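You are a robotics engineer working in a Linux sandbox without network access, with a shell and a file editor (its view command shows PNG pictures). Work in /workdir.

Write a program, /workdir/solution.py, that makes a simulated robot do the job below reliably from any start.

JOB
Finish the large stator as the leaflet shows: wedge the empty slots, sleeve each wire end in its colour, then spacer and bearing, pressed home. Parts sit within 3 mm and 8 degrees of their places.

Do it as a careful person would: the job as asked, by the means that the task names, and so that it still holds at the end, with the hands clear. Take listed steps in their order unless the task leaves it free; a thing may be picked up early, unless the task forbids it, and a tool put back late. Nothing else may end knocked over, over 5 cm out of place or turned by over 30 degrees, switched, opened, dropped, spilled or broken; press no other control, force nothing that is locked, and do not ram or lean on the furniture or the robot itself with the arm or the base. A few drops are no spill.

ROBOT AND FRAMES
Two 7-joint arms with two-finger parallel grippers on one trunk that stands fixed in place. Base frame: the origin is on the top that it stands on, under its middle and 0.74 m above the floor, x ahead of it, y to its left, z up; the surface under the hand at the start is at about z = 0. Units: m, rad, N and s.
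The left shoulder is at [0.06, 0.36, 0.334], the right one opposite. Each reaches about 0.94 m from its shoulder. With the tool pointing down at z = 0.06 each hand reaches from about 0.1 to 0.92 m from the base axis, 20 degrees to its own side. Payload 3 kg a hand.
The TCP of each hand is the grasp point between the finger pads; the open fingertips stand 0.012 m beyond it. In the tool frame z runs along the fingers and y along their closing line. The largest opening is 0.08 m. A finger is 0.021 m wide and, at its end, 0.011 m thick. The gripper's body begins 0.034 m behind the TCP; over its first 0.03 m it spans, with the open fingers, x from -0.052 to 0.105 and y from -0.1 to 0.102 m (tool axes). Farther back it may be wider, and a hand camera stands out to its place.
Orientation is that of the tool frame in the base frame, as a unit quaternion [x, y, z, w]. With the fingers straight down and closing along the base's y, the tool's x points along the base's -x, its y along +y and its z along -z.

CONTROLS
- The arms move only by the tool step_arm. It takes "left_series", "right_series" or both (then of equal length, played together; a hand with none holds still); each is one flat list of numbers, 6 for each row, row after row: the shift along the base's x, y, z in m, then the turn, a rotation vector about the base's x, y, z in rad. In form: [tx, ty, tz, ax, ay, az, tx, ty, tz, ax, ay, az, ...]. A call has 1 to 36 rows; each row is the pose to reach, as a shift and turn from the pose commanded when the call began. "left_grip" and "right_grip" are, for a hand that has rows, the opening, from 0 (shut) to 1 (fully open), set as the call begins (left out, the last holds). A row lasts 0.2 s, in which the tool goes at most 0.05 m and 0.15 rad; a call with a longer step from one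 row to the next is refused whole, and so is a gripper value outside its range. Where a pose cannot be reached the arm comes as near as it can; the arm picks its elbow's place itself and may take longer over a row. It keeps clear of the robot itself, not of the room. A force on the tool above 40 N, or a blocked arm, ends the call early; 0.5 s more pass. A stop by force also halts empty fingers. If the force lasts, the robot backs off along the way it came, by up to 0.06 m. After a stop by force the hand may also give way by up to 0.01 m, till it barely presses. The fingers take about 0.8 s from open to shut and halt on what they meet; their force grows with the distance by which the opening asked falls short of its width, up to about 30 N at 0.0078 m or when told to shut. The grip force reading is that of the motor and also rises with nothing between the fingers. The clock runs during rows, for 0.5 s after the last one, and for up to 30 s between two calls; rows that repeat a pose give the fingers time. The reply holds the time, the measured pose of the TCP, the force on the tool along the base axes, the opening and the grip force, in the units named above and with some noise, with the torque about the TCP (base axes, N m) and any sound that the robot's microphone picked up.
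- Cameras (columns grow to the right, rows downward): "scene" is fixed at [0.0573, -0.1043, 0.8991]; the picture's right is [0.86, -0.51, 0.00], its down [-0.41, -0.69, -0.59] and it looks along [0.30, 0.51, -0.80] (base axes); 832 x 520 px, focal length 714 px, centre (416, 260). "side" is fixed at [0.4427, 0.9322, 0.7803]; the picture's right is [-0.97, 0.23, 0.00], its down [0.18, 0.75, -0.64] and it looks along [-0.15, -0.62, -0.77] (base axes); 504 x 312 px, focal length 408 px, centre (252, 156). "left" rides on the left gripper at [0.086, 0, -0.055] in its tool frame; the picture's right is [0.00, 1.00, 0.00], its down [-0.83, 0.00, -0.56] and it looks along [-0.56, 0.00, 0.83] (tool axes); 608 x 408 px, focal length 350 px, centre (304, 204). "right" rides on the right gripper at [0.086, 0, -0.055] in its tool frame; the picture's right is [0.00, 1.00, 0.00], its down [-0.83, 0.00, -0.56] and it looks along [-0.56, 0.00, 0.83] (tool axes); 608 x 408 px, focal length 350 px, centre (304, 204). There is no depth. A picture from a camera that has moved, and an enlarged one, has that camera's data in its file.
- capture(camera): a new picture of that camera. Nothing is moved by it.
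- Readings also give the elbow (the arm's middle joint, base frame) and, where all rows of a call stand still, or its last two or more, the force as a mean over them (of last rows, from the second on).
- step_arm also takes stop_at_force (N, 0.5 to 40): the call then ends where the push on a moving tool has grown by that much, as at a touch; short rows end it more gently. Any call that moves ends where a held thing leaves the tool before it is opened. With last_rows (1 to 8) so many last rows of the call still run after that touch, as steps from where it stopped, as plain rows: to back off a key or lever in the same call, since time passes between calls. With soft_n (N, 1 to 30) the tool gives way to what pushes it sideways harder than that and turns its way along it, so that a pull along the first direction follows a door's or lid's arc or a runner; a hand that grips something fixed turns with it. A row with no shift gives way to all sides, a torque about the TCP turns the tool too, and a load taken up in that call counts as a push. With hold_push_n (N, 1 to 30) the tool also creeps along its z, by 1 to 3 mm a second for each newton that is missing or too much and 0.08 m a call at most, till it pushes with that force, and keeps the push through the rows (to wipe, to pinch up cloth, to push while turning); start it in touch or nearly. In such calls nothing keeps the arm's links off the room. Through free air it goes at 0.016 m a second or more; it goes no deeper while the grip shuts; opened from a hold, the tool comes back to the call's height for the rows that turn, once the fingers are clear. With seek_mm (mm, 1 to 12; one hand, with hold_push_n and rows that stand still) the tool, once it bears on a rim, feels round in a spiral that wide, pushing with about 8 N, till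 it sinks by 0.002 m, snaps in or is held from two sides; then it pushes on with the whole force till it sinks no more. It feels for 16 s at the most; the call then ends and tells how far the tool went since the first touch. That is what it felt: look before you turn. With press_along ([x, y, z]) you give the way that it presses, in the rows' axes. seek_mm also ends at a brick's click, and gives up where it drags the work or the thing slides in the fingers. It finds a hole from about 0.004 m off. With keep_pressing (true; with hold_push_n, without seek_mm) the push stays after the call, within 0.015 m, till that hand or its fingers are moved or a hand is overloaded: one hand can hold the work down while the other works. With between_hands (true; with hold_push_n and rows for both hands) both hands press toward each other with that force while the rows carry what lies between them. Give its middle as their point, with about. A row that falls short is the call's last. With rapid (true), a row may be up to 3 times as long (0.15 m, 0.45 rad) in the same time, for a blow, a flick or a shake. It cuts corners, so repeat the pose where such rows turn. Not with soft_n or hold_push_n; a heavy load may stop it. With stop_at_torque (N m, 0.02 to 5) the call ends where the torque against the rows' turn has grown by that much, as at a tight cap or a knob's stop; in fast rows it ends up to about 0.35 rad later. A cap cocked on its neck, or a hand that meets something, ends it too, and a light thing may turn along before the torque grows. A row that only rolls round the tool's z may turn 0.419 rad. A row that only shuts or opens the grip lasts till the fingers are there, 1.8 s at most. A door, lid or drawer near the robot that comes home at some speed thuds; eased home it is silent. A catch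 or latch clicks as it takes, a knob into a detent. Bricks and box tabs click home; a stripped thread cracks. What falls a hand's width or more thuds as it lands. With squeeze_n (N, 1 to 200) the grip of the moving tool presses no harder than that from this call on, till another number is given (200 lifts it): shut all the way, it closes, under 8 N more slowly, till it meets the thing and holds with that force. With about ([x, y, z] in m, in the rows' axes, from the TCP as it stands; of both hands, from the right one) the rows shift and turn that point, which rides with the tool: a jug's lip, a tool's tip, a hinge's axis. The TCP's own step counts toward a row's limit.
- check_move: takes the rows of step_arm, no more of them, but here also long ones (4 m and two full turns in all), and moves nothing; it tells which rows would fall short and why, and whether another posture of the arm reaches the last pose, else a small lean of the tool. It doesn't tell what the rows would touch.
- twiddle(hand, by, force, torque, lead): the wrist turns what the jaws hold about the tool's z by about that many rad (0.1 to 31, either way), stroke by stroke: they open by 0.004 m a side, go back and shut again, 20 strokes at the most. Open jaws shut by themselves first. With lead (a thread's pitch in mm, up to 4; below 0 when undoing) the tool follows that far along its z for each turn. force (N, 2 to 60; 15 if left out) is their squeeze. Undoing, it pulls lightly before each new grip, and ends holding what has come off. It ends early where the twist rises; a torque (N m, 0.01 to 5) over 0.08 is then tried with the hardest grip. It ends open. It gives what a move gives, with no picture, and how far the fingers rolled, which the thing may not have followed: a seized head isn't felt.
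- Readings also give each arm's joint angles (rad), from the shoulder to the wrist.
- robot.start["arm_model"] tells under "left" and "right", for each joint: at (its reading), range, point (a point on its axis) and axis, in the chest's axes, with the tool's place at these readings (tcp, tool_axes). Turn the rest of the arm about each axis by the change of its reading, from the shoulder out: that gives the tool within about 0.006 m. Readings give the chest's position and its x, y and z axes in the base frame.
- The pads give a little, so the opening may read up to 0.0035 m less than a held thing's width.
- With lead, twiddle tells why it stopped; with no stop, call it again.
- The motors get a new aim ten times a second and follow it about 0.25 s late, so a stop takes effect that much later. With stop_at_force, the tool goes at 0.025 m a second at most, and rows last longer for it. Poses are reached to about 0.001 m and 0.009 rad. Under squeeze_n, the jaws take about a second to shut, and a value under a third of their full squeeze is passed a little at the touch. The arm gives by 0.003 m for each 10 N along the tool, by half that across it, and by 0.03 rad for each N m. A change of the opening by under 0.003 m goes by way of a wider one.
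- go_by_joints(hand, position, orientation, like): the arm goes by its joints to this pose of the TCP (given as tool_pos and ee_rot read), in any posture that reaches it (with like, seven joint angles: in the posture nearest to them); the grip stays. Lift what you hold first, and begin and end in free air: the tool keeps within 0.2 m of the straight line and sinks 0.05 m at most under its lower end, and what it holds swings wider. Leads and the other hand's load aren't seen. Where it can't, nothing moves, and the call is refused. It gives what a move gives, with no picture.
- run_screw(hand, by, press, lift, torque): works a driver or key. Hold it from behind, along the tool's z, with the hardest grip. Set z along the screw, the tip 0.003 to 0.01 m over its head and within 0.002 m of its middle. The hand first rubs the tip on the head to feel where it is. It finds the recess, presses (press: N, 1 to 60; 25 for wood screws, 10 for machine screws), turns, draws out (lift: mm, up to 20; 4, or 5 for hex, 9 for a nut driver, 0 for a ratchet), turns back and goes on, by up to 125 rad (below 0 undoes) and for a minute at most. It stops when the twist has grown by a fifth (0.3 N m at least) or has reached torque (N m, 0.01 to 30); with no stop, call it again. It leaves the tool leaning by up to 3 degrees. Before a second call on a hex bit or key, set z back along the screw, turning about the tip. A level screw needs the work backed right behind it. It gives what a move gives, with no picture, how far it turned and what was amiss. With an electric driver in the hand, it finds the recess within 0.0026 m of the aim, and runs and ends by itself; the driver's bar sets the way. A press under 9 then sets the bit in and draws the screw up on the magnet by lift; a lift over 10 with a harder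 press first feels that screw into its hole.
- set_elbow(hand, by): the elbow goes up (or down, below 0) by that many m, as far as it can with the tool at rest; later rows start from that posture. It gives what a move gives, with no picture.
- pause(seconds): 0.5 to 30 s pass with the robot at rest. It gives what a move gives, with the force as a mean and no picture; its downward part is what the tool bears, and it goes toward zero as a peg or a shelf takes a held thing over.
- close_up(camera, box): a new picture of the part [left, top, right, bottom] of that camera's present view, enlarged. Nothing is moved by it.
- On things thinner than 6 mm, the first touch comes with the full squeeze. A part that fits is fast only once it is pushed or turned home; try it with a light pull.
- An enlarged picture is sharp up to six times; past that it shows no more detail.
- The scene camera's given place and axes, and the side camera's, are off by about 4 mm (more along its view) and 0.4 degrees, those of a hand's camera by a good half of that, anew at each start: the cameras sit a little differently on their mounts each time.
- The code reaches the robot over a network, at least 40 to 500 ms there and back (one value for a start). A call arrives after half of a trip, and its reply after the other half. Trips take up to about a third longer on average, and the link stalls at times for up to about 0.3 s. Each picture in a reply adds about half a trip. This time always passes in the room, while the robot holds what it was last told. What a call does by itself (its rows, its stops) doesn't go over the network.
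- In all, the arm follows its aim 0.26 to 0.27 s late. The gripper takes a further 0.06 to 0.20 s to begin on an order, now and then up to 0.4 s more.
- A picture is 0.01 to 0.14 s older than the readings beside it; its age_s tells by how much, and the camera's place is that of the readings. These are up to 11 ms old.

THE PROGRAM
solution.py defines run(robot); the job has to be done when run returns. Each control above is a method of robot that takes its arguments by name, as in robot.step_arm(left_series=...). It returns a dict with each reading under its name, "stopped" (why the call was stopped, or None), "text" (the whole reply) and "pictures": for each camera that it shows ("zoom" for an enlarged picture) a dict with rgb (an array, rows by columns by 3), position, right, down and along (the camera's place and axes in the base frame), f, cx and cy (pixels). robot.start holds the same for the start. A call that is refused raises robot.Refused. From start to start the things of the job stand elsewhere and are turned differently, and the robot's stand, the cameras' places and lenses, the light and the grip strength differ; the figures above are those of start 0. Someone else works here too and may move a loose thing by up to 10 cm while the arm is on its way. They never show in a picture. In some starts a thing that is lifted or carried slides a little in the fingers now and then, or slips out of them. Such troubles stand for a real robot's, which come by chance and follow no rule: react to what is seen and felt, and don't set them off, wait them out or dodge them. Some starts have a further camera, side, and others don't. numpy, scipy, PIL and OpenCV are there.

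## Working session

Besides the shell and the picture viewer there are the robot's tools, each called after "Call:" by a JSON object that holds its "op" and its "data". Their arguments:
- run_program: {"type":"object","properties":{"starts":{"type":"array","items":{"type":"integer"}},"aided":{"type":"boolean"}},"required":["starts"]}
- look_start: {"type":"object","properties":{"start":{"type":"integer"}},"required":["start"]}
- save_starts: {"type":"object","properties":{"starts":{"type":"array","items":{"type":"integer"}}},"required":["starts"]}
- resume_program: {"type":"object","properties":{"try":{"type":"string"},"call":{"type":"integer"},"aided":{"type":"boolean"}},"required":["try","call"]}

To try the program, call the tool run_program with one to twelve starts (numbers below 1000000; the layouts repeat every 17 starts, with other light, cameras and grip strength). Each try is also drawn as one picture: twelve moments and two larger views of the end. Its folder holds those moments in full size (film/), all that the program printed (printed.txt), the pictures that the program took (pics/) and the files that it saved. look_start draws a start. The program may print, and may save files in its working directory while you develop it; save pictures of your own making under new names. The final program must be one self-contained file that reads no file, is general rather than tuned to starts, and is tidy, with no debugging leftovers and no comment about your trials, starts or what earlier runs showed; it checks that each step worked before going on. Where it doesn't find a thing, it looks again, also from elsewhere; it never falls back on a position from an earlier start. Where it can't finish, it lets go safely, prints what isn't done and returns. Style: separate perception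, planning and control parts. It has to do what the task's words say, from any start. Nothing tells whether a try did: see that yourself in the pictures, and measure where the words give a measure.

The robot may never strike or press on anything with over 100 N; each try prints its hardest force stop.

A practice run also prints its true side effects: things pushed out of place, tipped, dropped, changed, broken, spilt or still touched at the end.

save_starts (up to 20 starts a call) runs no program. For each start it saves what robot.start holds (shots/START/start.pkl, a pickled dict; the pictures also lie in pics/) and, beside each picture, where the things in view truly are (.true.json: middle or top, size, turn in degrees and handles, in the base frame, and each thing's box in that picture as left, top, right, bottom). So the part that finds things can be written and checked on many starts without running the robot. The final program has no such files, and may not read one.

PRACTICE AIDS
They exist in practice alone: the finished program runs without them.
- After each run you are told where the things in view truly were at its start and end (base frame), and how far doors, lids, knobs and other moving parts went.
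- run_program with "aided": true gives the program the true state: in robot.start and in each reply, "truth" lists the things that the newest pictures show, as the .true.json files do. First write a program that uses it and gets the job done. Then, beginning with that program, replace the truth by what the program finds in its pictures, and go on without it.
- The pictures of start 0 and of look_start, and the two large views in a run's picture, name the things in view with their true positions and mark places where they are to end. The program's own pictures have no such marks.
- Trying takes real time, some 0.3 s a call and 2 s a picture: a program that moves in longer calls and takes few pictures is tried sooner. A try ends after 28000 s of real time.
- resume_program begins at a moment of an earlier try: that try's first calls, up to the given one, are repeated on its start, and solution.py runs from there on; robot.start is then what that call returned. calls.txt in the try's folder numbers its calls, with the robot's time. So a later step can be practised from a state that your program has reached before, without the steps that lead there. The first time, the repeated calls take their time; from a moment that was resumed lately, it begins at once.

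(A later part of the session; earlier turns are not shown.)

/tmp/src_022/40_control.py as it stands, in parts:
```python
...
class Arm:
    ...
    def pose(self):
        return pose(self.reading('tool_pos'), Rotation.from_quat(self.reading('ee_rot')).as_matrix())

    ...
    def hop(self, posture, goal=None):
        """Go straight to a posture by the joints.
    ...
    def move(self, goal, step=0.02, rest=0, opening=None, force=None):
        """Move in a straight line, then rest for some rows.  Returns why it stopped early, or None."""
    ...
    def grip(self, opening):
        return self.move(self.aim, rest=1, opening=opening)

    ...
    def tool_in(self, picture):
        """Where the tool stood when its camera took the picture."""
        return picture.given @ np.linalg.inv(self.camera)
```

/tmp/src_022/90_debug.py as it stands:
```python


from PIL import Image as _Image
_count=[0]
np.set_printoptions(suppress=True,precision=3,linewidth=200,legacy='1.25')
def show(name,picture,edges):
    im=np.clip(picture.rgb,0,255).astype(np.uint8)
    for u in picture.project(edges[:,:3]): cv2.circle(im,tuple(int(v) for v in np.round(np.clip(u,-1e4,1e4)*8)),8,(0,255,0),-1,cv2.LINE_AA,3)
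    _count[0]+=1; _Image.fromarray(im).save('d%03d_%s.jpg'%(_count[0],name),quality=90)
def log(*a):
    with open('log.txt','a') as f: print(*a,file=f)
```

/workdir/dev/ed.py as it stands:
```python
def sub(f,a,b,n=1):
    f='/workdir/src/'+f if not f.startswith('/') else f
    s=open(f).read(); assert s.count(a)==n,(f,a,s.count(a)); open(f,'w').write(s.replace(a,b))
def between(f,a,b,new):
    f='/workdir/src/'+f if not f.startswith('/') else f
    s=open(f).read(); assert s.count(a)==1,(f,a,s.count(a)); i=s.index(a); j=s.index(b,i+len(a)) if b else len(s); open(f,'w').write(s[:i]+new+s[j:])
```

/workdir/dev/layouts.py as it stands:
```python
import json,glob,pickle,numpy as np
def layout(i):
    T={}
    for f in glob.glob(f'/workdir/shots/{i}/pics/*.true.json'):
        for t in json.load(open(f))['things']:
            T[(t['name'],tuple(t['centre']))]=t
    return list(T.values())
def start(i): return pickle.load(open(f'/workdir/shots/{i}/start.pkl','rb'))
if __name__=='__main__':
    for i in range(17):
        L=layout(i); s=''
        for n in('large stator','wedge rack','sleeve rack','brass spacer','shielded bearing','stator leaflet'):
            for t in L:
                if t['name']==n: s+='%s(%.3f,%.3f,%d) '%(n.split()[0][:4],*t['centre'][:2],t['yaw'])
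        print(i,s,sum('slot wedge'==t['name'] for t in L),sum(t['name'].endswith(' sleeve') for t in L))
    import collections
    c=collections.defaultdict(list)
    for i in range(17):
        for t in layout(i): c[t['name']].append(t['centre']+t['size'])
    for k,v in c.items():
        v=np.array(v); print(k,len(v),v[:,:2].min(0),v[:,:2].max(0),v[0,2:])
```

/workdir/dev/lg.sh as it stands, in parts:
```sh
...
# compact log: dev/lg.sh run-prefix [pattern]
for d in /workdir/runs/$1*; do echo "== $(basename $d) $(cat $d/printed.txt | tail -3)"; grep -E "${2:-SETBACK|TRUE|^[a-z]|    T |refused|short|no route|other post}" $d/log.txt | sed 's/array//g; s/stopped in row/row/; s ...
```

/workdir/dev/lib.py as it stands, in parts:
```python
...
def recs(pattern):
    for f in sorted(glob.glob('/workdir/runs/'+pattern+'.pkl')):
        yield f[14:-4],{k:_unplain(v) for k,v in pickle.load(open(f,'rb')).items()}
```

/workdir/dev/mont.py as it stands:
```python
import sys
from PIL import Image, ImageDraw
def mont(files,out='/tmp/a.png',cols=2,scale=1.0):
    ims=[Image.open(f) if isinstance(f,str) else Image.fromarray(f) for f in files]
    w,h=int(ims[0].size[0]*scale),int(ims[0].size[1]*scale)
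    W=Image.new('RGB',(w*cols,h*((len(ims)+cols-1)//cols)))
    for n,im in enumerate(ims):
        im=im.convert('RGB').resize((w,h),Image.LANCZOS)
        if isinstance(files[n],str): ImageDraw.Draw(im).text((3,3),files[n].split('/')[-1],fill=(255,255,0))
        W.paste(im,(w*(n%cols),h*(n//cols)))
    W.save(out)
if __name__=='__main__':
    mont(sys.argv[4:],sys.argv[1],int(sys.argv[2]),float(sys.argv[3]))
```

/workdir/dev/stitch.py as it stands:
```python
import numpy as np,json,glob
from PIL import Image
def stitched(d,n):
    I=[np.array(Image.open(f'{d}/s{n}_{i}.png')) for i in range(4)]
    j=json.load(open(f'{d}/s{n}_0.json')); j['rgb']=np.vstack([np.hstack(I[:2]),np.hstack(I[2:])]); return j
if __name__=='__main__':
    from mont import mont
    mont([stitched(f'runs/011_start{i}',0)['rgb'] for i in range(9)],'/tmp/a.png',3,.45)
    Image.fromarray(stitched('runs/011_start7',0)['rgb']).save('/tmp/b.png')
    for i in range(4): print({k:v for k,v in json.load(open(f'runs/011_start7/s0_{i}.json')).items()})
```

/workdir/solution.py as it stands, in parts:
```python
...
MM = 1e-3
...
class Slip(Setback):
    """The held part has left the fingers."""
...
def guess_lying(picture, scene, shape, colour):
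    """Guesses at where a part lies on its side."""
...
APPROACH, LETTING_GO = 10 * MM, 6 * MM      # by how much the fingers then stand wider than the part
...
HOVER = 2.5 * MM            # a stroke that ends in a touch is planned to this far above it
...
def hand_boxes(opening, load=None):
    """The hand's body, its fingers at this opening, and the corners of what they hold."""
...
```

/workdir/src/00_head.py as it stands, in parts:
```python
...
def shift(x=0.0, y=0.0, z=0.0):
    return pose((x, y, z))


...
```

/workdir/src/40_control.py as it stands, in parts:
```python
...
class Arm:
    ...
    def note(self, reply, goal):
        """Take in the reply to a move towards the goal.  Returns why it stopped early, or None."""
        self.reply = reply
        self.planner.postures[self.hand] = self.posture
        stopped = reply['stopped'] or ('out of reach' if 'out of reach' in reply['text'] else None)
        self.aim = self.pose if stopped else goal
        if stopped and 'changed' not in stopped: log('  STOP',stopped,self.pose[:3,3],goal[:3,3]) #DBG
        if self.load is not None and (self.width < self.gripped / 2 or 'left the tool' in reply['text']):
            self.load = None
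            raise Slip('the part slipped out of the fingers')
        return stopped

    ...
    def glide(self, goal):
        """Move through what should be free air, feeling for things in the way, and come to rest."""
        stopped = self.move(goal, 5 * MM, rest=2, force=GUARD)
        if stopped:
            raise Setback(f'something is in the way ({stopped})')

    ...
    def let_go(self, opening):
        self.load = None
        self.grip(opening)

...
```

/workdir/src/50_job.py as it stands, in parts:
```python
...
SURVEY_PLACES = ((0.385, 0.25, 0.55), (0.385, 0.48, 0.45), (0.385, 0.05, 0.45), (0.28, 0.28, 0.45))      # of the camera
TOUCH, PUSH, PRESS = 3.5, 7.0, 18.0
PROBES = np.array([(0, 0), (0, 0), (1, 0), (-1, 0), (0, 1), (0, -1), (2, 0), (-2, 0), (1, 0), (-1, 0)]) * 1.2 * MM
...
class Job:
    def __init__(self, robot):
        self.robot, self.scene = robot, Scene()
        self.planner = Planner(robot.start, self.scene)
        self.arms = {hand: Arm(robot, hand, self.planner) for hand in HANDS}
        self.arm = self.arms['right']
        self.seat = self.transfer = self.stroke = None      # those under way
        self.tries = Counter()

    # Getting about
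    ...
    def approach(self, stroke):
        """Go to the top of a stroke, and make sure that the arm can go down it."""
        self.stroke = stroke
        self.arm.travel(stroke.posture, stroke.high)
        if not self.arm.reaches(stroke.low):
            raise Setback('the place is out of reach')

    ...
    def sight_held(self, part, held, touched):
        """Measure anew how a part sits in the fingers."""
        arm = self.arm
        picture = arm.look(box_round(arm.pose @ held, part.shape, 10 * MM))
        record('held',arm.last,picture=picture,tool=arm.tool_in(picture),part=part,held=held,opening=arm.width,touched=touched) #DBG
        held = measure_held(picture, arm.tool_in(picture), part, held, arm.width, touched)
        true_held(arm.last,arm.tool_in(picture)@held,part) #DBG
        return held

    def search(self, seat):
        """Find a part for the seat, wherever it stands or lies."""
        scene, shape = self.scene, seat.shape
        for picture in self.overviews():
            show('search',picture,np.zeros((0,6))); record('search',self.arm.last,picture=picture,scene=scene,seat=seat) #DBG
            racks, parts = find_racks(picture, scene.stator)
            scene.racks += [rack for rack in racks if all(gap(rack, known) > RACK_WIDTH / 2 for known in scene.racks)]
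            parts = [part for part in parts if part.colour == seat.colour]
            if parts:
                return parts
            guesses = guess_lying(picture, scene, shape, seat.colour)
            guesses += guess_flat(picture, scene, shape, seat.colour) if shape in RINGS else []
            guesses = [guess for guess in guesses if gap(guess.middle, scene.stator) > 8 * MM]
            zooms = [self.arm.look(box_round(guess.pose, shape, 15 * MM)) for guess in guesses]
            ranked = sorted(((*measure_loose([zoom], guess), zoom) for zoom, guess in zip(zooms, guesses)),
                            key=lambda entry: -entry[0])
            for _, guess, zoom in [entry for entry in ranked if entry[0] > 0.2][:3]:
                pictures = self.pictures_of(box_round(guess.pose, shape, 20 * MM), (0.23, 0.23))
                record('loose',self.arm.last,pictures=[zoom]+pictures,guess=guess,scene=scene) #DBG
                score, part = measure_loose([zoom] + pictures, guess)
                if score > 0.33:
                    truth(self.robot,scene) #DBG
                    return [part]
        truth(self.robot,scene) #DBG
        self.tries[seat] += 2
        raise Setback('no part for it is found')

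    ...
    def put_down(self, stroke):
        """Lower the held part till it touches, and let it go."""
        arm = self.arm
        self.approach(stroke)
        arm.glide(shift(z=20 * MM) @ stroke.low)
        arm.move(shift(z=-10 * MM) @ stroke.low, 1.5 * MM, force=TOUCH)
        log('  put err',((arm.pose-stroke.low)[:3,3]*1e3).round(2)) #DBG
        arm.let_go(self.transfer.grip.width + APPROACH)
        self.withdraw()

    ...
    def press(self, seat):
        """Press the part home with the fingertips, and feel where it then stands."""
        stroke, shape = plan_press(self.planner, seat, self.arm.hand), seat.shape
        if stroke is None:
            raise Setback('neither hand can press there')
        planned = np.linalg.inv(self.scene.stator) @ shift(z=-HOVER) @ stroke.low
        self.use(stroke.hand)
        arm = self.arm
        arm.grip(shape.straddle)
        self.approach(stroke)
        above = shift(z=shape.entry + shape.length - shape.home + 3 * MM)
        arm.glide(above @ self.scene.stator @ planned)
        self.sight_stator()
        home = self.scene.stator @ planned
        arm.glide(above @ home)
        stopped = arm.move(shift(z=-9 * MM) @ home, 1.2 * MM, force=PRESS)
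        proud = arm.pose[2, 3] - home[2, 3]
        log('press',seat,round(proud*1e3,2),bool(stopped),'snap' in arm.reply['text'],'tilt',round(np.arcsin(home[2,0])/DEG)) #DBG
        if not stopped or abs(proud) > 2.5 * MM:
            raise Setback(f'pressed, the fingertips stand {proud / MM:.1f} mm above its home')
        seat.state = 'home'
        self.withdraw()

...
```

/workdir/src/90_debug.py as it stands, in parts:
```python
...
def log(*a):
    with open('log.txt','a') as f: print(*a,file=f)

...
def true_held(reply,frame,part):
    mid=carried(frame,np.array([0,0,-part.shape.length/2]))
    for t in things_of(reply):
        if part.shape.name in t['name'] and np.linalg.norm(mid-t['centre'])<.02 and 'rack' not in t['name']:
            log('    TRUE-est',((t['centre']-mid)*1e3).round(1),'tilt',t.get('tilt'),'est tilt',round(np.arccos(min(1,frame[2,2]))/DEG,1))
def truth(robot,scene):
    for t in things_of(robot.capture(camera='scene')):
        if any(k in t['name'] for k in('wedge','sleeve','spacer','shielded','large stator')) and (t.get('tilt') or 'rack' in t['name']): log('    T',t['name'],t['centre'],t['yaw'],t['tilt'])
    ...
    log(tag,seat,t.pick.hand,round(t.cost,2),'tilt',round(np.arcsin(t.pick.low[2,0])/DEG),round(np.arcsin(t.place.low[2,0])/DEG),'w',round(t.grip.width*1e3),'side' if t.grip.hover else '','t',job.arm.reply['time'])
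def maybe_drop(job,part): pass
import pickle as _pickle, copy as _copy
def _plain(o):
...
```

```bash
cd /workdir; grep -v -E "^  seat |^  stator |^collars|^stator score|loose|lying" runs/028_start3/log.txt | sed 's/array//g; s/stopped in row/row/; s/the commanded pose.*one//; s/  */ /g' | cut -c1-220 > /tmp/l.txt; sed -n '1,/RELOCATE/p' /tmp/l.txt; echo ...; sed -n '/^ black sleeve/,$p' /tmp/l.txt; grep -n -i "40 N\|force" runs/028_start3/calls.txt | grep -v stop_at_force | head
```

```text
calibrate [-0.15 0.92 0. -0. -0. -0.37 -0.68 0.08 2.79 2.59 1.63 -1.65] [0.79, 0.74, 0.77, 0.76]
survey [('white', ([0.194, 0.163])), ('white', ([0.192, 0.203])), ('white', ([0.189, 0.243])), ('white', ([0.186, 0.283])), ('yellow', ([ 0.2 , -0.056])), ('black', ([ 0.177, -0.023])), ('red', ([0.154, 0.01 ])), ('blue'
 wedge at 0 degrees right 4.0 tilt 0 0 w 3 t 53.5
calibrate [ 0.92 -0.93 0. -0. -0. 1.43 -1.2 -1.55 -4.59 1.44 -0.48 -0.97] [0.8, 0.74, 0.76, 0.81]
 part white 0.96 1.0 [ 2.14 -0.54 -0. ] [ 0.02 -0.41 0.03]
 pick err [-0.07 0.21 0.7 ] False [-0.5 0.3 -0.5]
 part white 0.86 1.0 [-0.23 0.11 0.32] [0.18 0.09 0.98]
 width 0.002 [0.7 0.2 0.4]
 held0 [0.17 0. 0.38] [ 0. -0.2 0. ]
 held white False (0.5, ([ 0.1 , -0.53, -0.14]), ([ 0.3, -1.1, 0. ])) (0.51, ([ 0.14, -0.53, -0.03]), ([ 0.3, -1.6, 0. ]))
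 TRUE-est [ 0.1 0.7 -0.2] tilt 0 est tilt 1.3
 entry [0. 0.] [-0.32 0.09 -4.01] False [0.3 1.8 1.1]
 down [-0.21 0.59 -5.51] False [-0.4 2.3 0.3]
 wedge at 180 degrees right 1.37 tilt 6 6 w 3 t 175.9
 part white 0.95 1.0 [ 2.13 -0.58 -0. ] [-0.03 -0.38 0.06]
 pick err [ 0.06 -0.44 -0.41] False [-0.6 -1.3 0. ]
 part white 0.85 1.0 [ 0.18 0.02 -0.33] [ 0.6 -0.05 0.72]
 width 0.0023 [-0.4 1.6 -0.1]
 held0 [-0.02 0. 0.02] [-0. -0.3 -0. ]
 held white False (0.29, ([ 0.01, -0.58, -0.05]), ([ 0.2, -0.1, -0. ])) (0.29, ([ 0.01, -0.58, -0.05]), ([ 0.2, -0.1, -0. ]))
 TRUE-est [-0.4 -0.3 0.4] tilt 0 est tilt 0.2
 entry [0. 0.] [-1. 0.46 -3.31] True [0. 0.4 0.6]
 down [ 0.28 -0.65 -5.21] False [0.3 3.3 1.5]
 wedge at 90 degrees right 2.19 tilt 30 30 w 11 t 225.7
 part white 0.96 1.0 [ 2.01 -0.91 -0. ] [ 0.1 -0.05 -0.07]
 pick err [-0.6 0.08 0.16] False [-0.8 0.1 -0.3]
 part white 0.93 1.0 [-0.28 0.16 0.81] [-0.03 0.01 0.04]
 width 0.0108 [-0.1 0.7 -0.1]
 held0 [ 0.38 0. -0.54] [0. 0.1 0. ]
 held white False (0.35, ([0.04, 0.13, 0.01]), ([-0. , -0.5, -0. ])) (0.35, ([0.03, 0.13, 0.04]), ([-0. , -0.5, -0. ]))
 TRUE-est [-0.1 2.2 -1. ] tilt 0 est tilt 0.2
 entry [0. 0.] [ 0.6 -0.02 -2.31] True [-0.1 1.1 -0.7]
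 down [ 0.53 -0.23 -2.31] True [ 0.6 -0.2 1.1]
 held white True (0.38, ([ 0. , -0.05, -0.04]), ([0. , 0.2, 0. ])) (0.5, ([-2.9 , -0.16, 5.27]), ([ 0. , 9.4, -0. ]))
 TRUE-est [ 0.2 1.4 -1.4] tilt 0 est tilt 0.2
 entry [0. 0.] [-0.25 -0.78 -2.17] False [-0.6 -0.7 2.1]
 down [ 0.15 -0.88 -2.17] True [-0.2 0.3 1.1]
 held white True (0.42, ([ 0.03, 0.04, -0.02]), ([-0. , -0.2, 0. ])) (0.54, ([-2.83, -0.5 , 5.22]), ([ 0.2, 11.2, 0. ]))
 TRUE-est [-0.2 2.1 -1.7] tilt 0 est tilt 0.2
 entry [1.2 0. ] [ 1.3 0.26 -4.18] False [ 0.3 -0.4 0.7]
 down [ 1.5 0.15 -5.58] False [-0.2 0. -0.1]
RELOCATE wedge at 270 degrees right 3.25 tilt -33 -33 w 3 side t 308.0
...
 black sleeve left 0.45 tilt 0 0 w 7 t 1328.1
 part black 0.75 1.0 [-2.04 -0.85 0. ] [-1.28 0.27 -0. ]
 pick err [-0.36 0.11 0.2 ] False [-0.7 -0.3 -0.4]
 part black 0.69 1.0 [-0.15 -0.29 -0.36] [-0.02 0.05 -0. ]
 width 0.006 [ 1.1 -0.3 0.3]
 held0 [-0.33 0. 0.56] [ 0. -1.4 0. ]
 held black False (0.45, ([ 0.02, -0.1 , -0.18]), ([ 0. , -0.2, 0. ])) (0.39, ([-0.17, -0.02, -1.09]), ([ 0.2, 1.9, -0. ]))
 TRUE-est [ 0.5 0. -0.1] tilt 1 est tilt 0.4
 entry [0. 0.] [-0.13 -0.18 -3.92] False [-0.7 -0.4 0.1]
 held black True (0.41, ([ 0.01, -0.02, -0.02]), ([-0.1, -0.1, -0. ])) (0.41, ([ 0.01, -0.02, -0.02]), ([-0.1, -0.1, -0. ]))
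 TRUE-est [-0.1 0.4 0.1] tilt 2 est tilt 0.4
 aside 0.3 [ -0.27 -0.18 -10.12]
 down [ -0.13 -0.18 -37.32] False [-0.3 -0.1 0.7]
 red sleeve left 1.25 tilt 6 6 w 7 t 1391.8
 part red 0.74 1.0 [-2.52 -1.14 0. ] [-0.7 -0.76 -0. ]
 pick err [-0.45 0.03 -0.82] False [-0.4 -0.5 -0.2]
 part red 0.65 1.0 [ 0.39 -0.48 -0.89] [0.17 0.15 0. ]
 width 0.006 [ 0.5 0.2 -0.4]
 held0 [-0.96 0. -0.03] [ 0. -1. 0.]
 held red False (0.55, ([ 0.03, 0. , -0.13]), ([ 0. , -0.2, -0. ])) (0.55, ([ 0.03, 0. , -0.13]), ([ 0. , -0.2, -0. ]))
 TRUE-est [-0.1 0.1 0.7] tilt 1 est tilt 0.2
 entry [0. 0.] [-0.5 0.22 -3.99] False [-0.6 0.9 -0.1]
 held red True (0.53, ([ 0. , -0.03, 0.01]), ([-0., -0., -0.])) (0.53, ([ 0.01, -0.03, 0.01]), ([-0. , -0.1, 0. ]))
 TRUE-est [-0.3 0.6 0.9] tilt 1 est tilt 0.3
 aside 0.0 [-0. 0.01 -9.69]
 down [ 0.06 0.22 -36.69] False [0.4 0.5 0.1]
 yellow sleeve left 0.48 tilt 0 0 w 7 t 1445.1
 part yellow 0.79 1.0 [-2.93 -1. 0. ] [-1.66 -0.6 -0. ]
 pick err [ 0.5 -0.35 0.3 ] False [0.1 0.7 0.7]
 part yellow 0.71 1.0 [-0.01 0.08 -0.06] [-0.38 -0.3 0. ]
 width 0.0061 [0.1 0.2 0.8]
 held0 [0.61 0. 0.36] [ 0. -2.5 0. ]
 held yellow False (0.57, ([-0.07, -0.06, 0.22]), ([-0. , 0.7, -0. ])) (0.57, ([-0.07, -0.06, 0.23]), ([-0. , 0.7, 0. ]))
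 TRUE-est [-0.1 0.1 0.5] tilt 2 est tilt 0.7
 entry [0. 0.] [-0.28 0.11 -4.11] False [ 0.5 0.2 -0.9]
 held yellow True (0.59, ([0.01, 0.02, 0.02]), ([ 0.1, -0.1, -0. ])) (0.59, ([0.01, 0.02, 0.01]), ([ 0.1, -0.1, 0. ]))
 TRUE-est [ 0.7 -0.1 -0. ] tilt 2 est tilt 0.2
 aside 0.5 [ -0.14 0.4 -10.11]
 down [ -0.14 0.11 -37.31] False [ 0.6 -0.3 1.2]
 blue sleeve left 1.19 tilt 0 0 w 7 t 1497.0
 part blue 0.78 1.0 [-2.28 -0.38 0. ] [-1.15 0.73 0. ]
 pick err [ 0.13 -0.11 -0.3 ] False [ 0.2 0.3 -0.8]
 part blue 0.73 1.0 [-0.14 -0.29 -0.46] [-0.13 -0. 0. ]
 width 0.0061 [ 0.3 1.3 -0.1]
 held0 [-0.3 0. 0.15] [ 0. -1.6 0. ]
 held blue False (0.49, ([-0.02, 0.03, 0.1 ]), ([-0. , 0.2, 0. ])) (0.48, ([-0.02, 0.04, 0.08]), ([ 0. , 0.3, -0. ]))
 TRUE-est [0.6 0.2 0.1] tilt 1 est tilt 0.1
 entry [0. 0.] [ 0.25 -0.3 -4.6 ] False [ 0. -0.8 -0.9]
 held blue True (0.51, ([ 0.01, -0.02, 0.01]), ([ 0.1, -0.1, 0. ])) (0.55, ([-3.04, -0.34, -0.11]), ([ 0.1, 31.1, -0. ]))
 TRUE-est [0.2 0.3 0.5] tilt 1 est tilt 0.1
 aside 0.5 [ 0.46 0.34 -9.3 ]
 down [ 0.46 -0.22 -37.5 ] False [ 0.2 -0.3 -0.9]
 brass spacer left 0.69 tilt 0 0 w 22 t 1551.2
 part brass 0.81 1.0 [-0.54 -0.84 -0. ] [-0. 0. 0.]
 pick err [-0.16 0.64 0.4 ] False [ 0.2 -0.2 0.2]
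 part brass 0.76 1.0 [ 0.09 -0.06 -0.15] [-0. -0. 0.]
 width 0.0206 [ 0.8 -0.1 0. ]
 held0 [-0.24 0. 0.65] [ 0. -0.2 0. ]
 held brass False (0.56, ([ 0.02, -0.1 , -0.17]), ([ 0.1, -0.2, -0. ])) (0.56, ([ 0.02, -0.1 , -0.17]), ([ 0.1, -0.2, 0. ]))
 TRUE-est [ 0.1 -0.2 -0.1] tilt 0 est tilt 0.4
 entry [0. 0.] [-0.26 -0.28 -4.06] False [1.1 1. 0. ]
 down [ 0.11 -0.07 -29.76] False [0.1 0. 0.1]
press brass spacer -0.41 True False tilt 0
 steel bearing left 0.47 tilt 0 0 w 32 t 1623.9
 part steel 0.84 0.71 [-1.34 -1.37 -0. ] [-0. -0. -0.]
 pick err [ 0.04 -0.43 -0.4 ] False [ 0.1 0.4 -1.1]
 part steel 0.8 0.71 [-0.09 0.03 0.15] [-0. -0. -0.]
 width 0.0309 [ 0.4 0.2 -0.7]
 held0 [ 0.29 0. -0.54] [ 0. -0. 0.]
 held steel False (0.62, ([-0.02, -0.12, -0.02]), ([0.2, 0.3, 0. ])) (0.62, ([-0.03, -0.12, 0.01]), ([0.2, 0.4, 0. ]))
 TRUE-est [ 0.8 0.1 -0.5] tilt 0 est tilt 0.4
 entry [0. 0.] [ 0.65 -0.13 -1.61] True [ 0. -0.6 -0.1]
 STOP row 26 (left hand): the force on the tool passed its limit at 40 N (the readings are from after the stop); [0.309 0.119 0.111] [0.31 0.119 0.102]
press steel bearing -0.01 True True tilt 0
calibrate [ 0.07 0.25 0. -0. -0. 0.2 -1.16 -0.91 2.92 -1.26 3.58 -5.46] [0.71, 0.7, 0.63, 0.61]
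END ['wedge at 270 degrees'] t 1726.6
```

```bash
cd /workdir/runs/028_start3; head -3 calls.txt | cut -c1-300; awk '{print}' calls.txt | sed -n '128,160p' | cut -c1-260; ls | grep -E "^d0[0-4]" | tr '\n' ' '
```

```text
1 2.0 s step_arm
2 3.8 s step_arm
3 6.0 s step_arm
128 333.8 s go_by_joints
129 334.3 s check_move
130 339.5 s step_arm
131 340.0 s close_up
132 343.2 s step_arm
133 349.6 s step_arm
134 350.2 s close_up
135 352.2 s step_arm
136 354.2 s step_arm
137 356.6 s step_arm
138 360.6 s go_by_joints
139 364.2 s go_by_joints
140 364.7 s check_move
141 371.4 s step_arm
142 376.3 s step_arm
143 377.9 s step_arm
144 379.9 s step_arm
145 382.4 s step_arm
146 386.0 s go_by_joints
147 388.7 s go_by_joints
148 392.1 s go_by_joints
149 394.7 s go_by_joints
150 396.1 s step_arm
151 396.6 s close_up
152 397.4 s close_up
153 398.1 s close_up
154 398.9 s close_up
155 404.2 s close_up
156 405.0 s close_up
157 405.8 s close_up
158 406.5 s close_up
159 407.3 s close_up
160 408.0 s close_up
d001_survey.jpg d002_calib.jpg d003_calib.jpg d004_calib.jpg d005_calib.jpg d006_calib.jpg d007_calib.jpg d008_calib.jpg d009_calib.jpg d010_part.jpg d011_part.jpg d012_stator.jpg d013_held.jpg d014_stator.jpg d015_part.jpg d016_part.jpg d017_stator.jpg d018_held.jpg d019_stator.jpg d020_part.jpg d021_part.jpg d022_stator.jpg d023_held.jpg d024_stator.jpg d025_held.jpg d026_stator.jpg d027_held.jpg d028_stator.jpg d029_part.jpg d030_part.jpg d031_search.jpg d032_loose.jpg d033_loose.jpg d034_loose.jpg d035_loose.jpg d036_loose.jpg d037_loose.jpg d038_loose.jpg d039_loose.jpg d040_loose.jpg d041_part.jpg d042_part.jpg d043_setback.jpg d044_survey.jpg d045_calib.jpg d046_calib.jpg d047_calib.jpg d048_calib.jpg d049_search.jpg 
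```

```bash
cd /workdir/runs/028_start3; python3 ../../dev/mont.py /tmp/m.png 4 0.6 d020_part.jpg d021_part.jpg d022_stator.jpg d023_held.jpg d025_held.jpg d027_held.jpg d018_held.jpg d013_held.jpg d029_part.jpg d030_part.jpg d034_loose.jpg d039_loose.jpg
```

```text
(no output)
```

View /tmp/m.png

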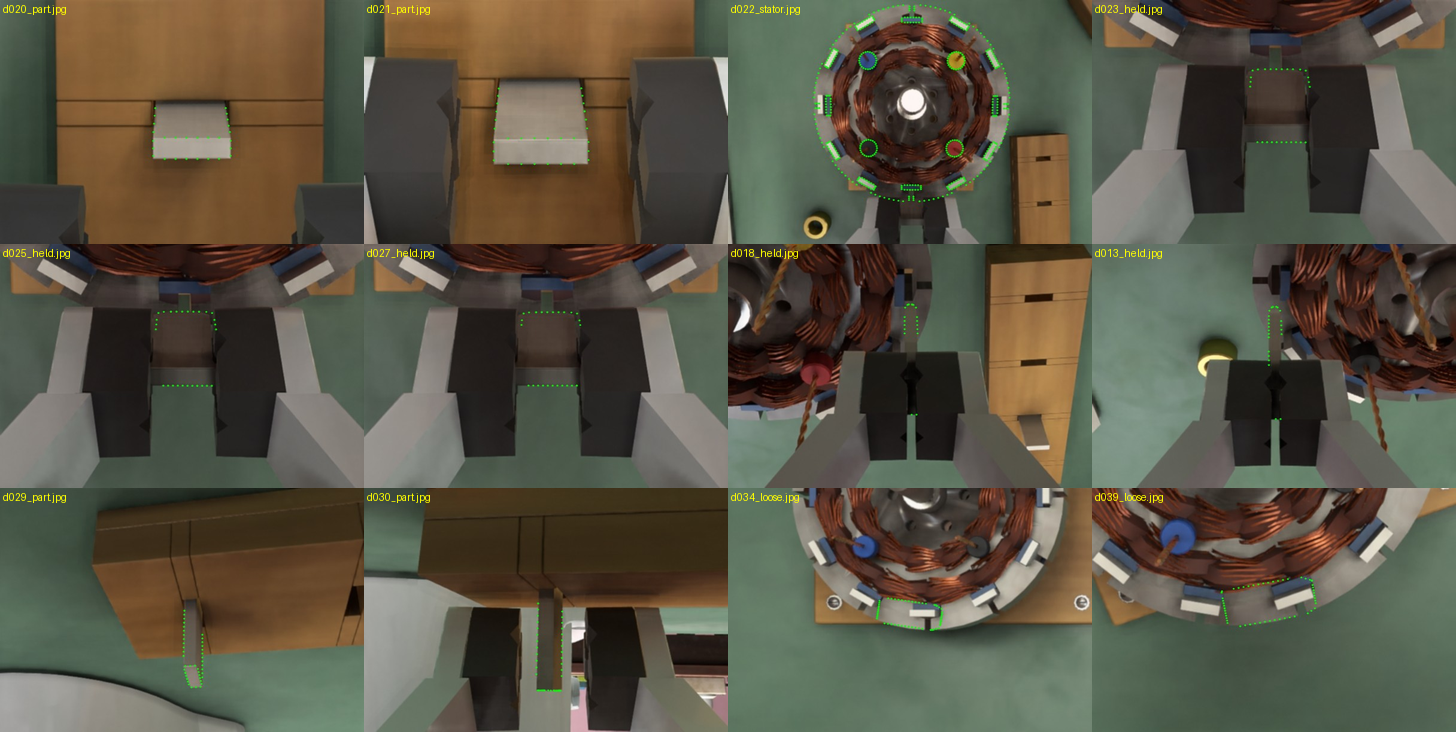

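View /workdir/runs/028_start3/d031_search.jpg

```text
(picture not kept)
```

```bash
cd /workdir; grep -E "^  stator |^ wedge|^calib|entry|TRUE|sleeve (left|right)" runs/028_start3/log.txt | sed 's/array//g; s/  */ /g' | cut -c1-160 | head -34; cat > /tmp/t.py <<'EOF'
exec(open('/workdir/dev/lib.py').read())
for n,r in recs('028*/r*_survey'):
    print(n,r['scene'].stator[:3,3],[ (t['name'],t['centre']) for t in r['truth'] if 'large' in t['name']])
for n,r in list(recs('028*/r*_held'))[:1]:
    print(r['truth'])
EOF
python3 /tmp/t.py | cut -c1-1500
```

```text
calibrate [-0.15 0.92 0. -0. -0. -0.37 -0.68 0.08 2.79 2.59 1.63 -1.65] [0.79, 0.74, 0.77, 0.76]
 wedge at 0 degrees right 4.0 tilt 0 0 w 3 t 53.5
calibrate [ 0.92 -0.93 0. -0. -0. 1.43 -1.2 -1.55 -4.59 1.44 -0.48 -0.97] [0.8, 0.74, 0.76, 0.81]
 stator 0.59 [-0.46 0.35 -0.23] -0.23 -0.01
 TRUE-est [ 0.1 0.7 -0.2] tilt 0 est tilt 1.3
 entry [0. 0.] [-0.32 0.09 -4.01] False [0.3 1.8 1.1]
 stator 0.74 [ 0.26 -0.11 0.07] -0.16 0.0
 wedge at 180 degrees right 1.37 tilt 6 6 w 3 t 175.9
 stator 0.61 [0.19 0.18 0.19] 0.03 0.04
 TRUE-est [-0.4 -0.3 0.4] tilt 0 est tilt 0.2
 entry [0. 0.] [-1. 0.46 -3.31] True [0. 0.4 0.6]
 stator 0.75 [-0.28 -0.18 -0.06] -0.03 0.01
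 wedge at 90 degrees right 2.19 tilt 30 30 w 11 t 225.7
 stator 0.73 [ 0.12 -0.57 0.26] 0.23 -0.05
 TRUE-est [-0.1 2.2 -1. ] tilt 0 est tilt 0.2
 entry [0. 0.] [ 0.6 -0.02 -2.31] True [-0.1 1.1 -0.7]
 stator 0.71 [ 0.09 0.04 -0.21] 0.02 0.02
 TRUE-est [ 0.2 1.4 -1.4] tilt 0 est tilt 0.2
 entry [0. 0.] [-0.25 -0.78 -2.17] False [-0.6 -0.7 2.1]
 stator 0.71 [0.01 0.08 0.15] 0.17 -0.02
 TRUE-est [-0.2 2.1 -1.7] tilt 0 est tilt 0.2
 entry [1.2 0. ] [ 1.3 0.26 -4.18] False [ 0.3 -0.4 0.7]
 stator 0.76 [-0.38 0.05 -0.04] 0.13 0.01
calibrate [ 0.64 0.35 -0. 0. -0. -18.07 -1.04 -0.21 2.96 1.6 3.11 -2.64] [0.76, 0.69, 0.75, 0.75]
calibrate [ 0.69 -0.7 -0. -0. 0. -18.65 -0.6 -0.1 2.79 1.87 1.52 -2.42] [0.77, 0.68, 0.74, 0.74]
calibrate [ 0.6 0.15 -0. -0. -0. -18.26 -0.83 -0.21 2.77 1.39 2.26 -2.42] [0.77, 0.7, 0.75, 0.75]
calibrate [ 0.74 0.18 -0. -0. -0. -17.48 -0.76 -0.1 2.9 1.87 2.09 -3.13] [0.76, 0.69, 0.75, 0.74]
calibrate [ 0.86 0.35 -0. -0. -0. -15.1 -1.18 -0.69 3.07 -0.52 3.78 -5.11] [0.78, 0.69, 0.74, 0.72]
calibrate [ -0.34 -0.51 -0. -0. -0. -12.12 -0.16 -0.37 2.83 1.35 -0.38 1.24] [0.77, 0.69, 0.74, 0.74]
calibrate [ 0.69 0.7 -0. -0. -0. -5.49 -1.01 -0.83 3.04 -1.07 3.28 -4.84] [0.77, 0.7, 0.74, 0.74]
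 black sleeve left 0.45 tilt 0 0 w 7 t 1328.1
 stator 0.65 [ 0.12 -0.06 0.03] 0.03 0.0
 TRUE-est [ 0.5 0. -0.1] tilt 1 est tilt 0.4
 entry [0. 0.] [-0.13 -0.18 -3.92] False [-0.7 -0.4 0.1]
028_start3/r006_survey [0.31 0.12 0.  ] [('large stator', [0.31, 0.12, 0.061]), ('large red bearing', [0.215, -0.29, 0.006])]
028_start3/r049_survey [ 0.31   0.119 -0.   ] [('large stator', [0.31, 0.119, 0.061]), ('large red bearing', [0.215, -0.29, 0.006])]
028_start3/r066_survey [ 0.31   0.119 -0.   ] [('large stator', [0.31, 0.119, 0.061]), ('large red bearing', [0.215, -0.29, 0.006])]
028_start3/r083_survey [ 0.31   0.119 -0.   ] [('large stator', [0.31, 0.119, 0.061]), ('large red bearing', [0.215, -0.29, 0.006])]
028_start3/r101_survey [ 0.31   0.119 -0.   ] [('large stator', [0.31, 0.119, 0.061]), ('large red bearing', [0.215, -0.29, 0.006])]
028_start3/r118_survey [ 0.31   0.119 -0.   ] [('large stator', [0.31, 0.119, 0.061]), ('large red bearing', [0.215, -0.29, 0.006])]
028_start3/r136_survey [ 0.31   0.119 -0.   ] [('large stator', [0.31, 0.12, 0.061]), ('large red bearing', [0.215, -0.29, 0.006])]
028_start3/r154_survey [ 0.31  0.12 -0.  ] [('large stator', [0.31, 0.12, 0.061]), ('large red bearing', [0.215, -0.29, 0.006])]
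[{'name': 'red sleeve', 'centre': [0.155, 0.009, 0.03], 'size': [0.007, 0.007, 0.032], 'yaw': -55.0, 'tilt': 0, 'foot_top_z': [0.014, 0.046]}, {'name': 'yellow sleeve', 'centre': [0.2, -0.056, 0.03], 'size': [0.007, 0.007, 0.032], 'yaw': -55.0, 'tilt': 0, 'foot_top_z': [0.014, 0.046]}, {'name': 'blue sleeve', 'centre': [0.132, 0.042, 0.03], 'size': [0.007, 0.007, 0.032], 'yaw': -55.0, 'tilt': 0, 'foot_top_z': [0.014, 0.046]}, {'name': 'black sleeve', 'centre': [0.178, -0.024, 0.03], 'size': [0.007, 0.007, 0.032], 'yaw': -55.0, 'tilt': 0, 'foot_top_z': [0.014, 0.046]}, {'name': 'slot wedge', 'centre': [0.187, 0.283, 0.02], 'size': [0.003, 0.011, 0.028], 'yaw': -86.0, 'tilt': 0, 'foot_top_z': [0.006, 0.034]}, {'name': 'slot wedge', 'centre': [0.19, 0.243, 0.02], 'size': [0.003, 0.011, 0.028], 'yaw': -86.0, 'tilt': 0, 'foot_top_z': [0.006, 0.034]}, {'name': 'slot wedge', 'centre': [0.193, 0.203, 0.02], 'size': [0.003, 0.011, 0.028], 'yaw': -86.0, 'tilt': 0, 'foot_top_z': [0.006, 0.034]}, {'name': 'slot wedge', 'centre': [0.366, 0.118, 0.097], 'size': [0.003, 0.011, 0.028], 'yaw': 0.0, 'tilt': 0, 'foot_top_z': [0.083, 0.111]}, {'name': 'brass spacer', 'centre': [0.396, 0.227, 0.006], 'size': [0.022, 0.022, 0.012], 'yaw': -20.0, 'tilt': 0, 'foot_top_z': [0.0, 0.012]}, {'name': 'shielded bearing', 'centre': [0.344, -0.072, 0.005], 'size': [0.032, 0.032, 0.01], 'yaw': -5.0, 'tilt': 0, 'foot_top_z': [0.0, 0.01]}, {'name': 'large stator', 'centre': [0.31, 0.12, 0.061], 'size': [0.125,
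```

```bash
cd /workdir; cat > /tmp/t.py <<'EOF'
exec(open('/workdir/dev/lib.py').read())
for n,r in list(recs('028*/r*_held'))[:5]:
    fr=r['tool']@r['held']; mid=fr@shift(z=-.014)
    print(n,'est mid',mid[:3,3]*1e3,'tool',r['tool'][:3,3]*1e3,[(t['centre'],t['tilt'],t['yaw']) for t in r['truth'] if t['name']=='slot wedge' and t['centre'][2]>.07],[t['centre'] for t in r['truth'] if t['name']=='large stator'])
    print('   mount',(np.linalg.inv(r['picture'].given)@r['picture'].camera)[:3,3]*1e3, 'held',r['held'][:3,3]*1e3, r['opening'])
EOF
python3 /tmp/t.py | cut -c1-1500
```

```text
028_start3/r013_held est mid [365.26  117.159  97.078] tool [365.262 117.305 114.456] [([0.366, 0.118, 0.097], 0, 0.0)] [[0.31, 0.12, 0.061]]
   mount [-1.2   -1.552 -4.59 ] held [0.17  0.    3.379] 0.002
028_start3/r018_held est mid [254.766 117.314  96.5  ] tool [254.805 117.277 114.133] [([0.255, 0.117, 0.097], 0, 0.0)] [[0.31, 0.12, 0.061]]
   mount [-1.2   -1.552 -4.59 ] held [-0.402  0.     3.61 ] 0.0023
028_start3/r023_held est mid [310.198 172.763  97.951] tool [310.158 172.918 115.939] [([0.31, 0.175, 0.097], 0, 90.0)] [[0.31, 0.12, 0.061]]
   mount [-1.2   -1.552 -4.59 ] held [-1.946  0.     3.483] 0.0108
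028_start3/r025_held est mid [310.776 171.668  97.333] tool [310.866 171.763 115.312] [([0.311, 0.173, 0.096], 0, 90.0)] [[0.31, 0.12, 0.061]]
   mount [-1.2   -1.552 -4.59 ] held [-1.907  0.131  3.495] 0.0108
028_start3/r027_held est mid [310.234 172.844  96.666] tool [310.266 172.963 114.612] [([0.31, 0.175, 0.095], 0, 90.0)] [[0.31, 0.12, 0.061]]
   mount [-1.2   -1.552 -4.59 ] held [-1.902  0.077  3.459] 0.0108
```

```bash
cd /workdir; cat > /tmp/e2.py <<'EOF'
exec(open('/workdir/dev/ed.py').read())
sub('50_job.py', """        self.tries = Counter()
""", """        self.tries, self.set_down = Counter(), []
""")
sub('50_job.py', """            guesses = guess_lying(picture, scene, shape, seat.colour)
""", """            guesses = [part for part in self.set_down if part.colour == seat.colour]
            guesses += guess_lying(picture, scene, shape, seat.colour)
""")
sub('50_job.py', """        arm = self.arm
        self.approach(stroke)
        arm.glide(shift(z=20 * MM) @ stroke.low)
""", """        arm, part, grip = self.arm, self.transfer.part, self.transfer.grip
        self.approach(stroke)
        arm.glide(shift(z=20 * MM) @ stroke.low)
""")
sub('50_job.py', """        arm.let_go(self.transfer.grip.width + APPROACH)
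""", """        part.pose = shift(z=-HOVER) @ stroke.low @ grip.held
        self.scene.parts.append(part)
        self.set_down.append(replace(part))
        arm.let_go(grip.width + APPROACH)
""")
sub('50_job.py', "        true_held(arm.last,", "        log('    tool_in-pose',((arm.tool_in(picture)-arm.pose)[:3,3]*1e3).round(2),'pose-aim',((arm.pose-arm.aim)[:3,3]*1e3).round(2),'stator',(self.scene.stator[:3,3]*1e3).round(1)) #DBG\n        true_held(arm.last,")
sub('40_control.py', "        if stopped and 'changed' not in stopped:", "        if 'heard' in reply['text']: log('  HEARD',reply['text'][reply['text'].index('heard'):][:60].replace('\\n',' '),'t',reply['time']) #DBG\n        if stopped and 'changed' not in stopped:")
sub('50_job.py', "TOUCH, PUSH, PRESS = 3.5, 7.0, 18.0", "TOUCH, PUSH, PRESS = 3.5, 7.0, 15.0")
sub('50_job.py', """        stopped = arm.move(shift(z=-9 * MM) @ home, 1.2 * MM, force=PRESS)
""", """        stopped = (arm.move(shift(z=4 * MM) @ home, 1.2 * MM, force=PRESS)
                   or arm.move(shift(z=-9 * MM) @ home, 0.6 * MM, force=PRESS))
""")
sub('90_debug.py', "def maybe_drop(job,part): pass\n", '''DROPS={}
_rng=[None]
def maybe_drop(job,part):
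    if DROPS.get(part.colour,0)<=0 or job.transfer.place.low[2,3]<.06: return
    if part.colour=='white' and job.tries[job.seat]>1: return
    DROPS[part.colour]-=1
    arm=job.arm
    if _rng[0] is None: _rng[0]=np.random.default_rng(int(abs(job.robot.start['pictures']['left']['rgb'].sum()))%100000)
    route=job.planner.route(arm.hand,arm.posture,job.transfer.place.posture,hand_boxes(arm.width,arm.load))
    f=_rng[0].uniform(.1,1)*len(route)
    for stop in route[:int(f)]: arm.hop(stop)
    arm.hop(arm.posture+(route[int(f)]-arm.posture)*(f%1))
    log('FORCED DROP',part.colour,arm.pose[:3,3])
    arm.let_go(.05); arm.grip(.05); truth(job.robot,job.scene)
    raise Slip('forced')
''')
EOF
python3 /tmp/e2.py; cat > dev/b.sh <<'EOF'
#!/bin/bash
# dev/b.sh [python lines appended]
cd /workdir; cat src/*.py > solution.py; for a in "$@"; do echo "$a" >> solution.py; done; python3 -m py_compile solution.py && echo built
EOF
dev/b.sh "DROPS.update(white=3,black=1,red=1,yellow=1,blue=1,brass=1,steel=1)"
```

```text
built
```

Call:
{"op": "run_program", "data": {"starts": [17,24], "aided": true}}

```text
start 17: the program ran to its end; ended at 2255 s after 957 calls; force stops 0; side effects: none; picture: runs/029_start17/film.png
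truly, at the start (base frame, m): red sleeve middle [0.407, 0.211, 0.03], turned -78.0 degrees; yellow sleeve middle [0.424, 0.133, 0.03], turned -78.0 degrees; blue sleeve middle [0.398, 0.25, 0.03], turned -78.0 degrees; black sleeve middle [0.415, 0.172, 0.03], turned -78.0 degrees; slot wedge middle [0.414, 0.618, 0.02], turned -110.0 degrees; slot wedge middle [0.4, 0.581, 0.02], turned -110.0 degrees; slot wedge middle [0.386, 0.543, 0.02], turned -110.0 degrees; slot wedge middle [0.373, 0.506, 0.02], turned -110.0 degrees; brass spacer middle [0.215, 0.593, 0.006], turned 100.0 degrees; shielded bearing middle [0.463, 0.315, 0.005], turned -26.0 degrees; large stator middle [0.36, 0.37, 0.061], turned -90.0 degrees; wedge rack middle [0.393, 0.562, 0.008], turned -110.0 degrees; stator leaflet middle [0.641, 0.367, 0.133], turned -89.0 degrees; upper motor cover middle [0.415, -0.055, 0.021], turned -70.0 degrees; ceiling fan motor leaflet middle [0.637, -0.28, 0.133], turned -90.0 degrees; sleeve rack middle [0.411, 0.191, 0.014], turned -78.0 degrees
truly, at the end (base frame, m): red sleeve middle [0.407, 0.21, 0.03], turned -78.0 degrees; yellow sleeve middle [0.424, 0.132, 0.03], turned -78.0 degrees; blue sleeve middle [0.399, 0.25, 0.03], turned -78.0 degrees; black sleeve middle [0.423, 0.262, 0.016], turned -61.0 degrees; slot wedge middle [0.415, 0.37, 0.059], turned 179.0 degrees; slot wedge middle [0.33, 0.298, 0.008], turned 57.0 degrees; slot wedge middle [0.305, 0.37, 0.059], turned -179.0 degrees; brass spacer middle [0.215, 0.593, 0.006], turned 100.0 degrees; shielded bearing middle [0.463, 0.315, 0.005], turned -26.0 degrees; yellow screwdriver middle [0.505, -0.332, 0.083], turned -90.0 degrees; folded blue shorts middle [0.33, 0.883, 0.024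], turned -89.0 degrees; folded grey shorts middle [0.324, 0.874, 0.008], turned -91.0 degrees; cover screw middle [0.505, -0.295, 0.041], turned -90.0 degrees; cover screw middle [0.505, -0.265, 0.041], turned -90.0 degrees
wedge at 180 degrees: forced
wedge at 0 degrees: forced
wedge at 270 degrees: the fingers met something
wedge at 270 degrees: the fingers met something
wedge at 270 degrees: the fingers met something
wedge at 270 degrees: the fingers met something
wedge at 270 degrees: the fingers met something
wedge at 270 degrees: the part is not seen in its seat
wedge at 270 degrees: neither hand can bring the part there
wedge at 90 degrees: neither hand can bring the part there
wedge at 90 degrees: neither hand can bring the part there
wedge at 90 degrees: neither hand can bring the part there
wedge at 90 degrees: neither hand can bring the part there
wedge at 90 degrees: neither hand can bring the part there
wedge at 90 degrees: neither hand can bring the part there
wedge at 90 degrees: neither hand can bring the part there
wedge at 90 degrees: neither hand can bring the part there
black sleeve: the part is not where it was seen
black sleeve: forced
black sleeve: the part is not where it was seen
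Not done: wedge at 270 degrees, wedge at 90 degrees, black sleeve, red sleeve, yellow sleeve, blue sleeve, brass spacer, steel bearing

start 24: the program ran to its end; ended at 2451 s after 1124 calls; force stops 0; side effects: none; picture: runs/029_start24/film.png
truly, at the start (base frame, m): red sleeve middle [0.141, 0.064, 0.03], turned -55.0 degrees; yellow sleeve middle [0.187, -0.001, 0.03], turned -55.0 degrees; blue sleeve middle [0.118, 0.097, 0.03], turned -55.0 degrees; black sleeve middle [0.164, 0.031, 0.03], turned -55.0 degrees; slot wedge middle [0.272, 0.431, 0.02], turned -82.0 degrees; slot wedge middle [0.277, 0.392, 0.02], turned -82.0 degrees; slot wedge middle [0.283, 0.352, 0.02], turned -82.0 degrees; slot wedge middle [0.288, 0.312, 0.02], turned -82.0 degrees; brass spacer middle [0.126, 0.256, 0.006], turned -32.0 degrees; shielded bearing middle [0.347, 0.344, 0.005], turned 73.0 degrees; stator leaflet middle [0.524, 0.142, 0.133], turned -88.0 degrees; folded blue shorts middle [0.28, 0.683, 0.024], turned -89.0 degrees; folded grey shorts middle [0.274, 0.674, 0.008], turned -91.0 degrees; wedge rack middle [0.28, 0.372, 0.008], turned -82.0 degrees; large stator middle [0.31, 0.17, 0.061], turned -90.0 degrees
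truly, at the end (base frame, m): red sleeve middle [0.31, -0.03, 0.003], turned -179.0 degrees; yellow sleeve middle [0.187, -0.002, 0.03], turned -55.0 degrees; blue sleeve middle [0.118, 0.096, 0.03], turned -55.0 degrees; black sleeve middle [0.201, 0.051, 0.016], turned -64.0 degrees; slot wedge middle [0.255, 0.17, 0.059], turned -179.0 degrees; slot wedge middle [0.366, 0.17, 0.059], turned -179.0 degrees; slot wedge middle [0.354, -0.126, 0.002], turned 90.0 degrees; brass spacer middle [0.126, 0.256, 0.006], turned -32.0 degrees; shielded bearing middle [0.347, 0.344, 0.005], turned 73.0 degrees; cover screw middle [0.455, -0.435, 0.041], turned -90.0 degrees; folded blue shorts middle [0.28, 0.683, 0.024], turned -89.0 degrees; ceiling fan motor leaflet middle [0.587, -0.48, 0.133], turned -90.0 degrees
wedge at 0 degrees: forced
wedge at 90 degrees: the arm did not get there (out of reach)
wedge at 180 degrees: the arm did not get there (out of reach)
wedge at 270 degrees: the fingers met something
wedge at 270 degrees: the fingers met something
wedge at 270 degrees: neither hand can bring the part there
wedge at 270 degrees: the fingers met something
wedge at 270 degrees: neither hand can bring the part there
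wedge at 270 degrees: neither hand can bring the part there
wedge at 270 degrees: the fingers met something
wedge at 270 degrees: neither hand can bring the part there
black sleeve: forced
black sleeve: no part for it is found
black sleeve: the part is not where it was seen
black sleeve: no part for it is found
red sleeve: forced
red sleeve: the fingers met something
red sleeve: the fingers met something
red sleeve: the fingers met something
red sleeve: the fingers met something
Not done: wedge at 270 degrees, black sleeve, red sleeve, yellow sleeve, blue sleeve, brass spacer, steel bearing
```

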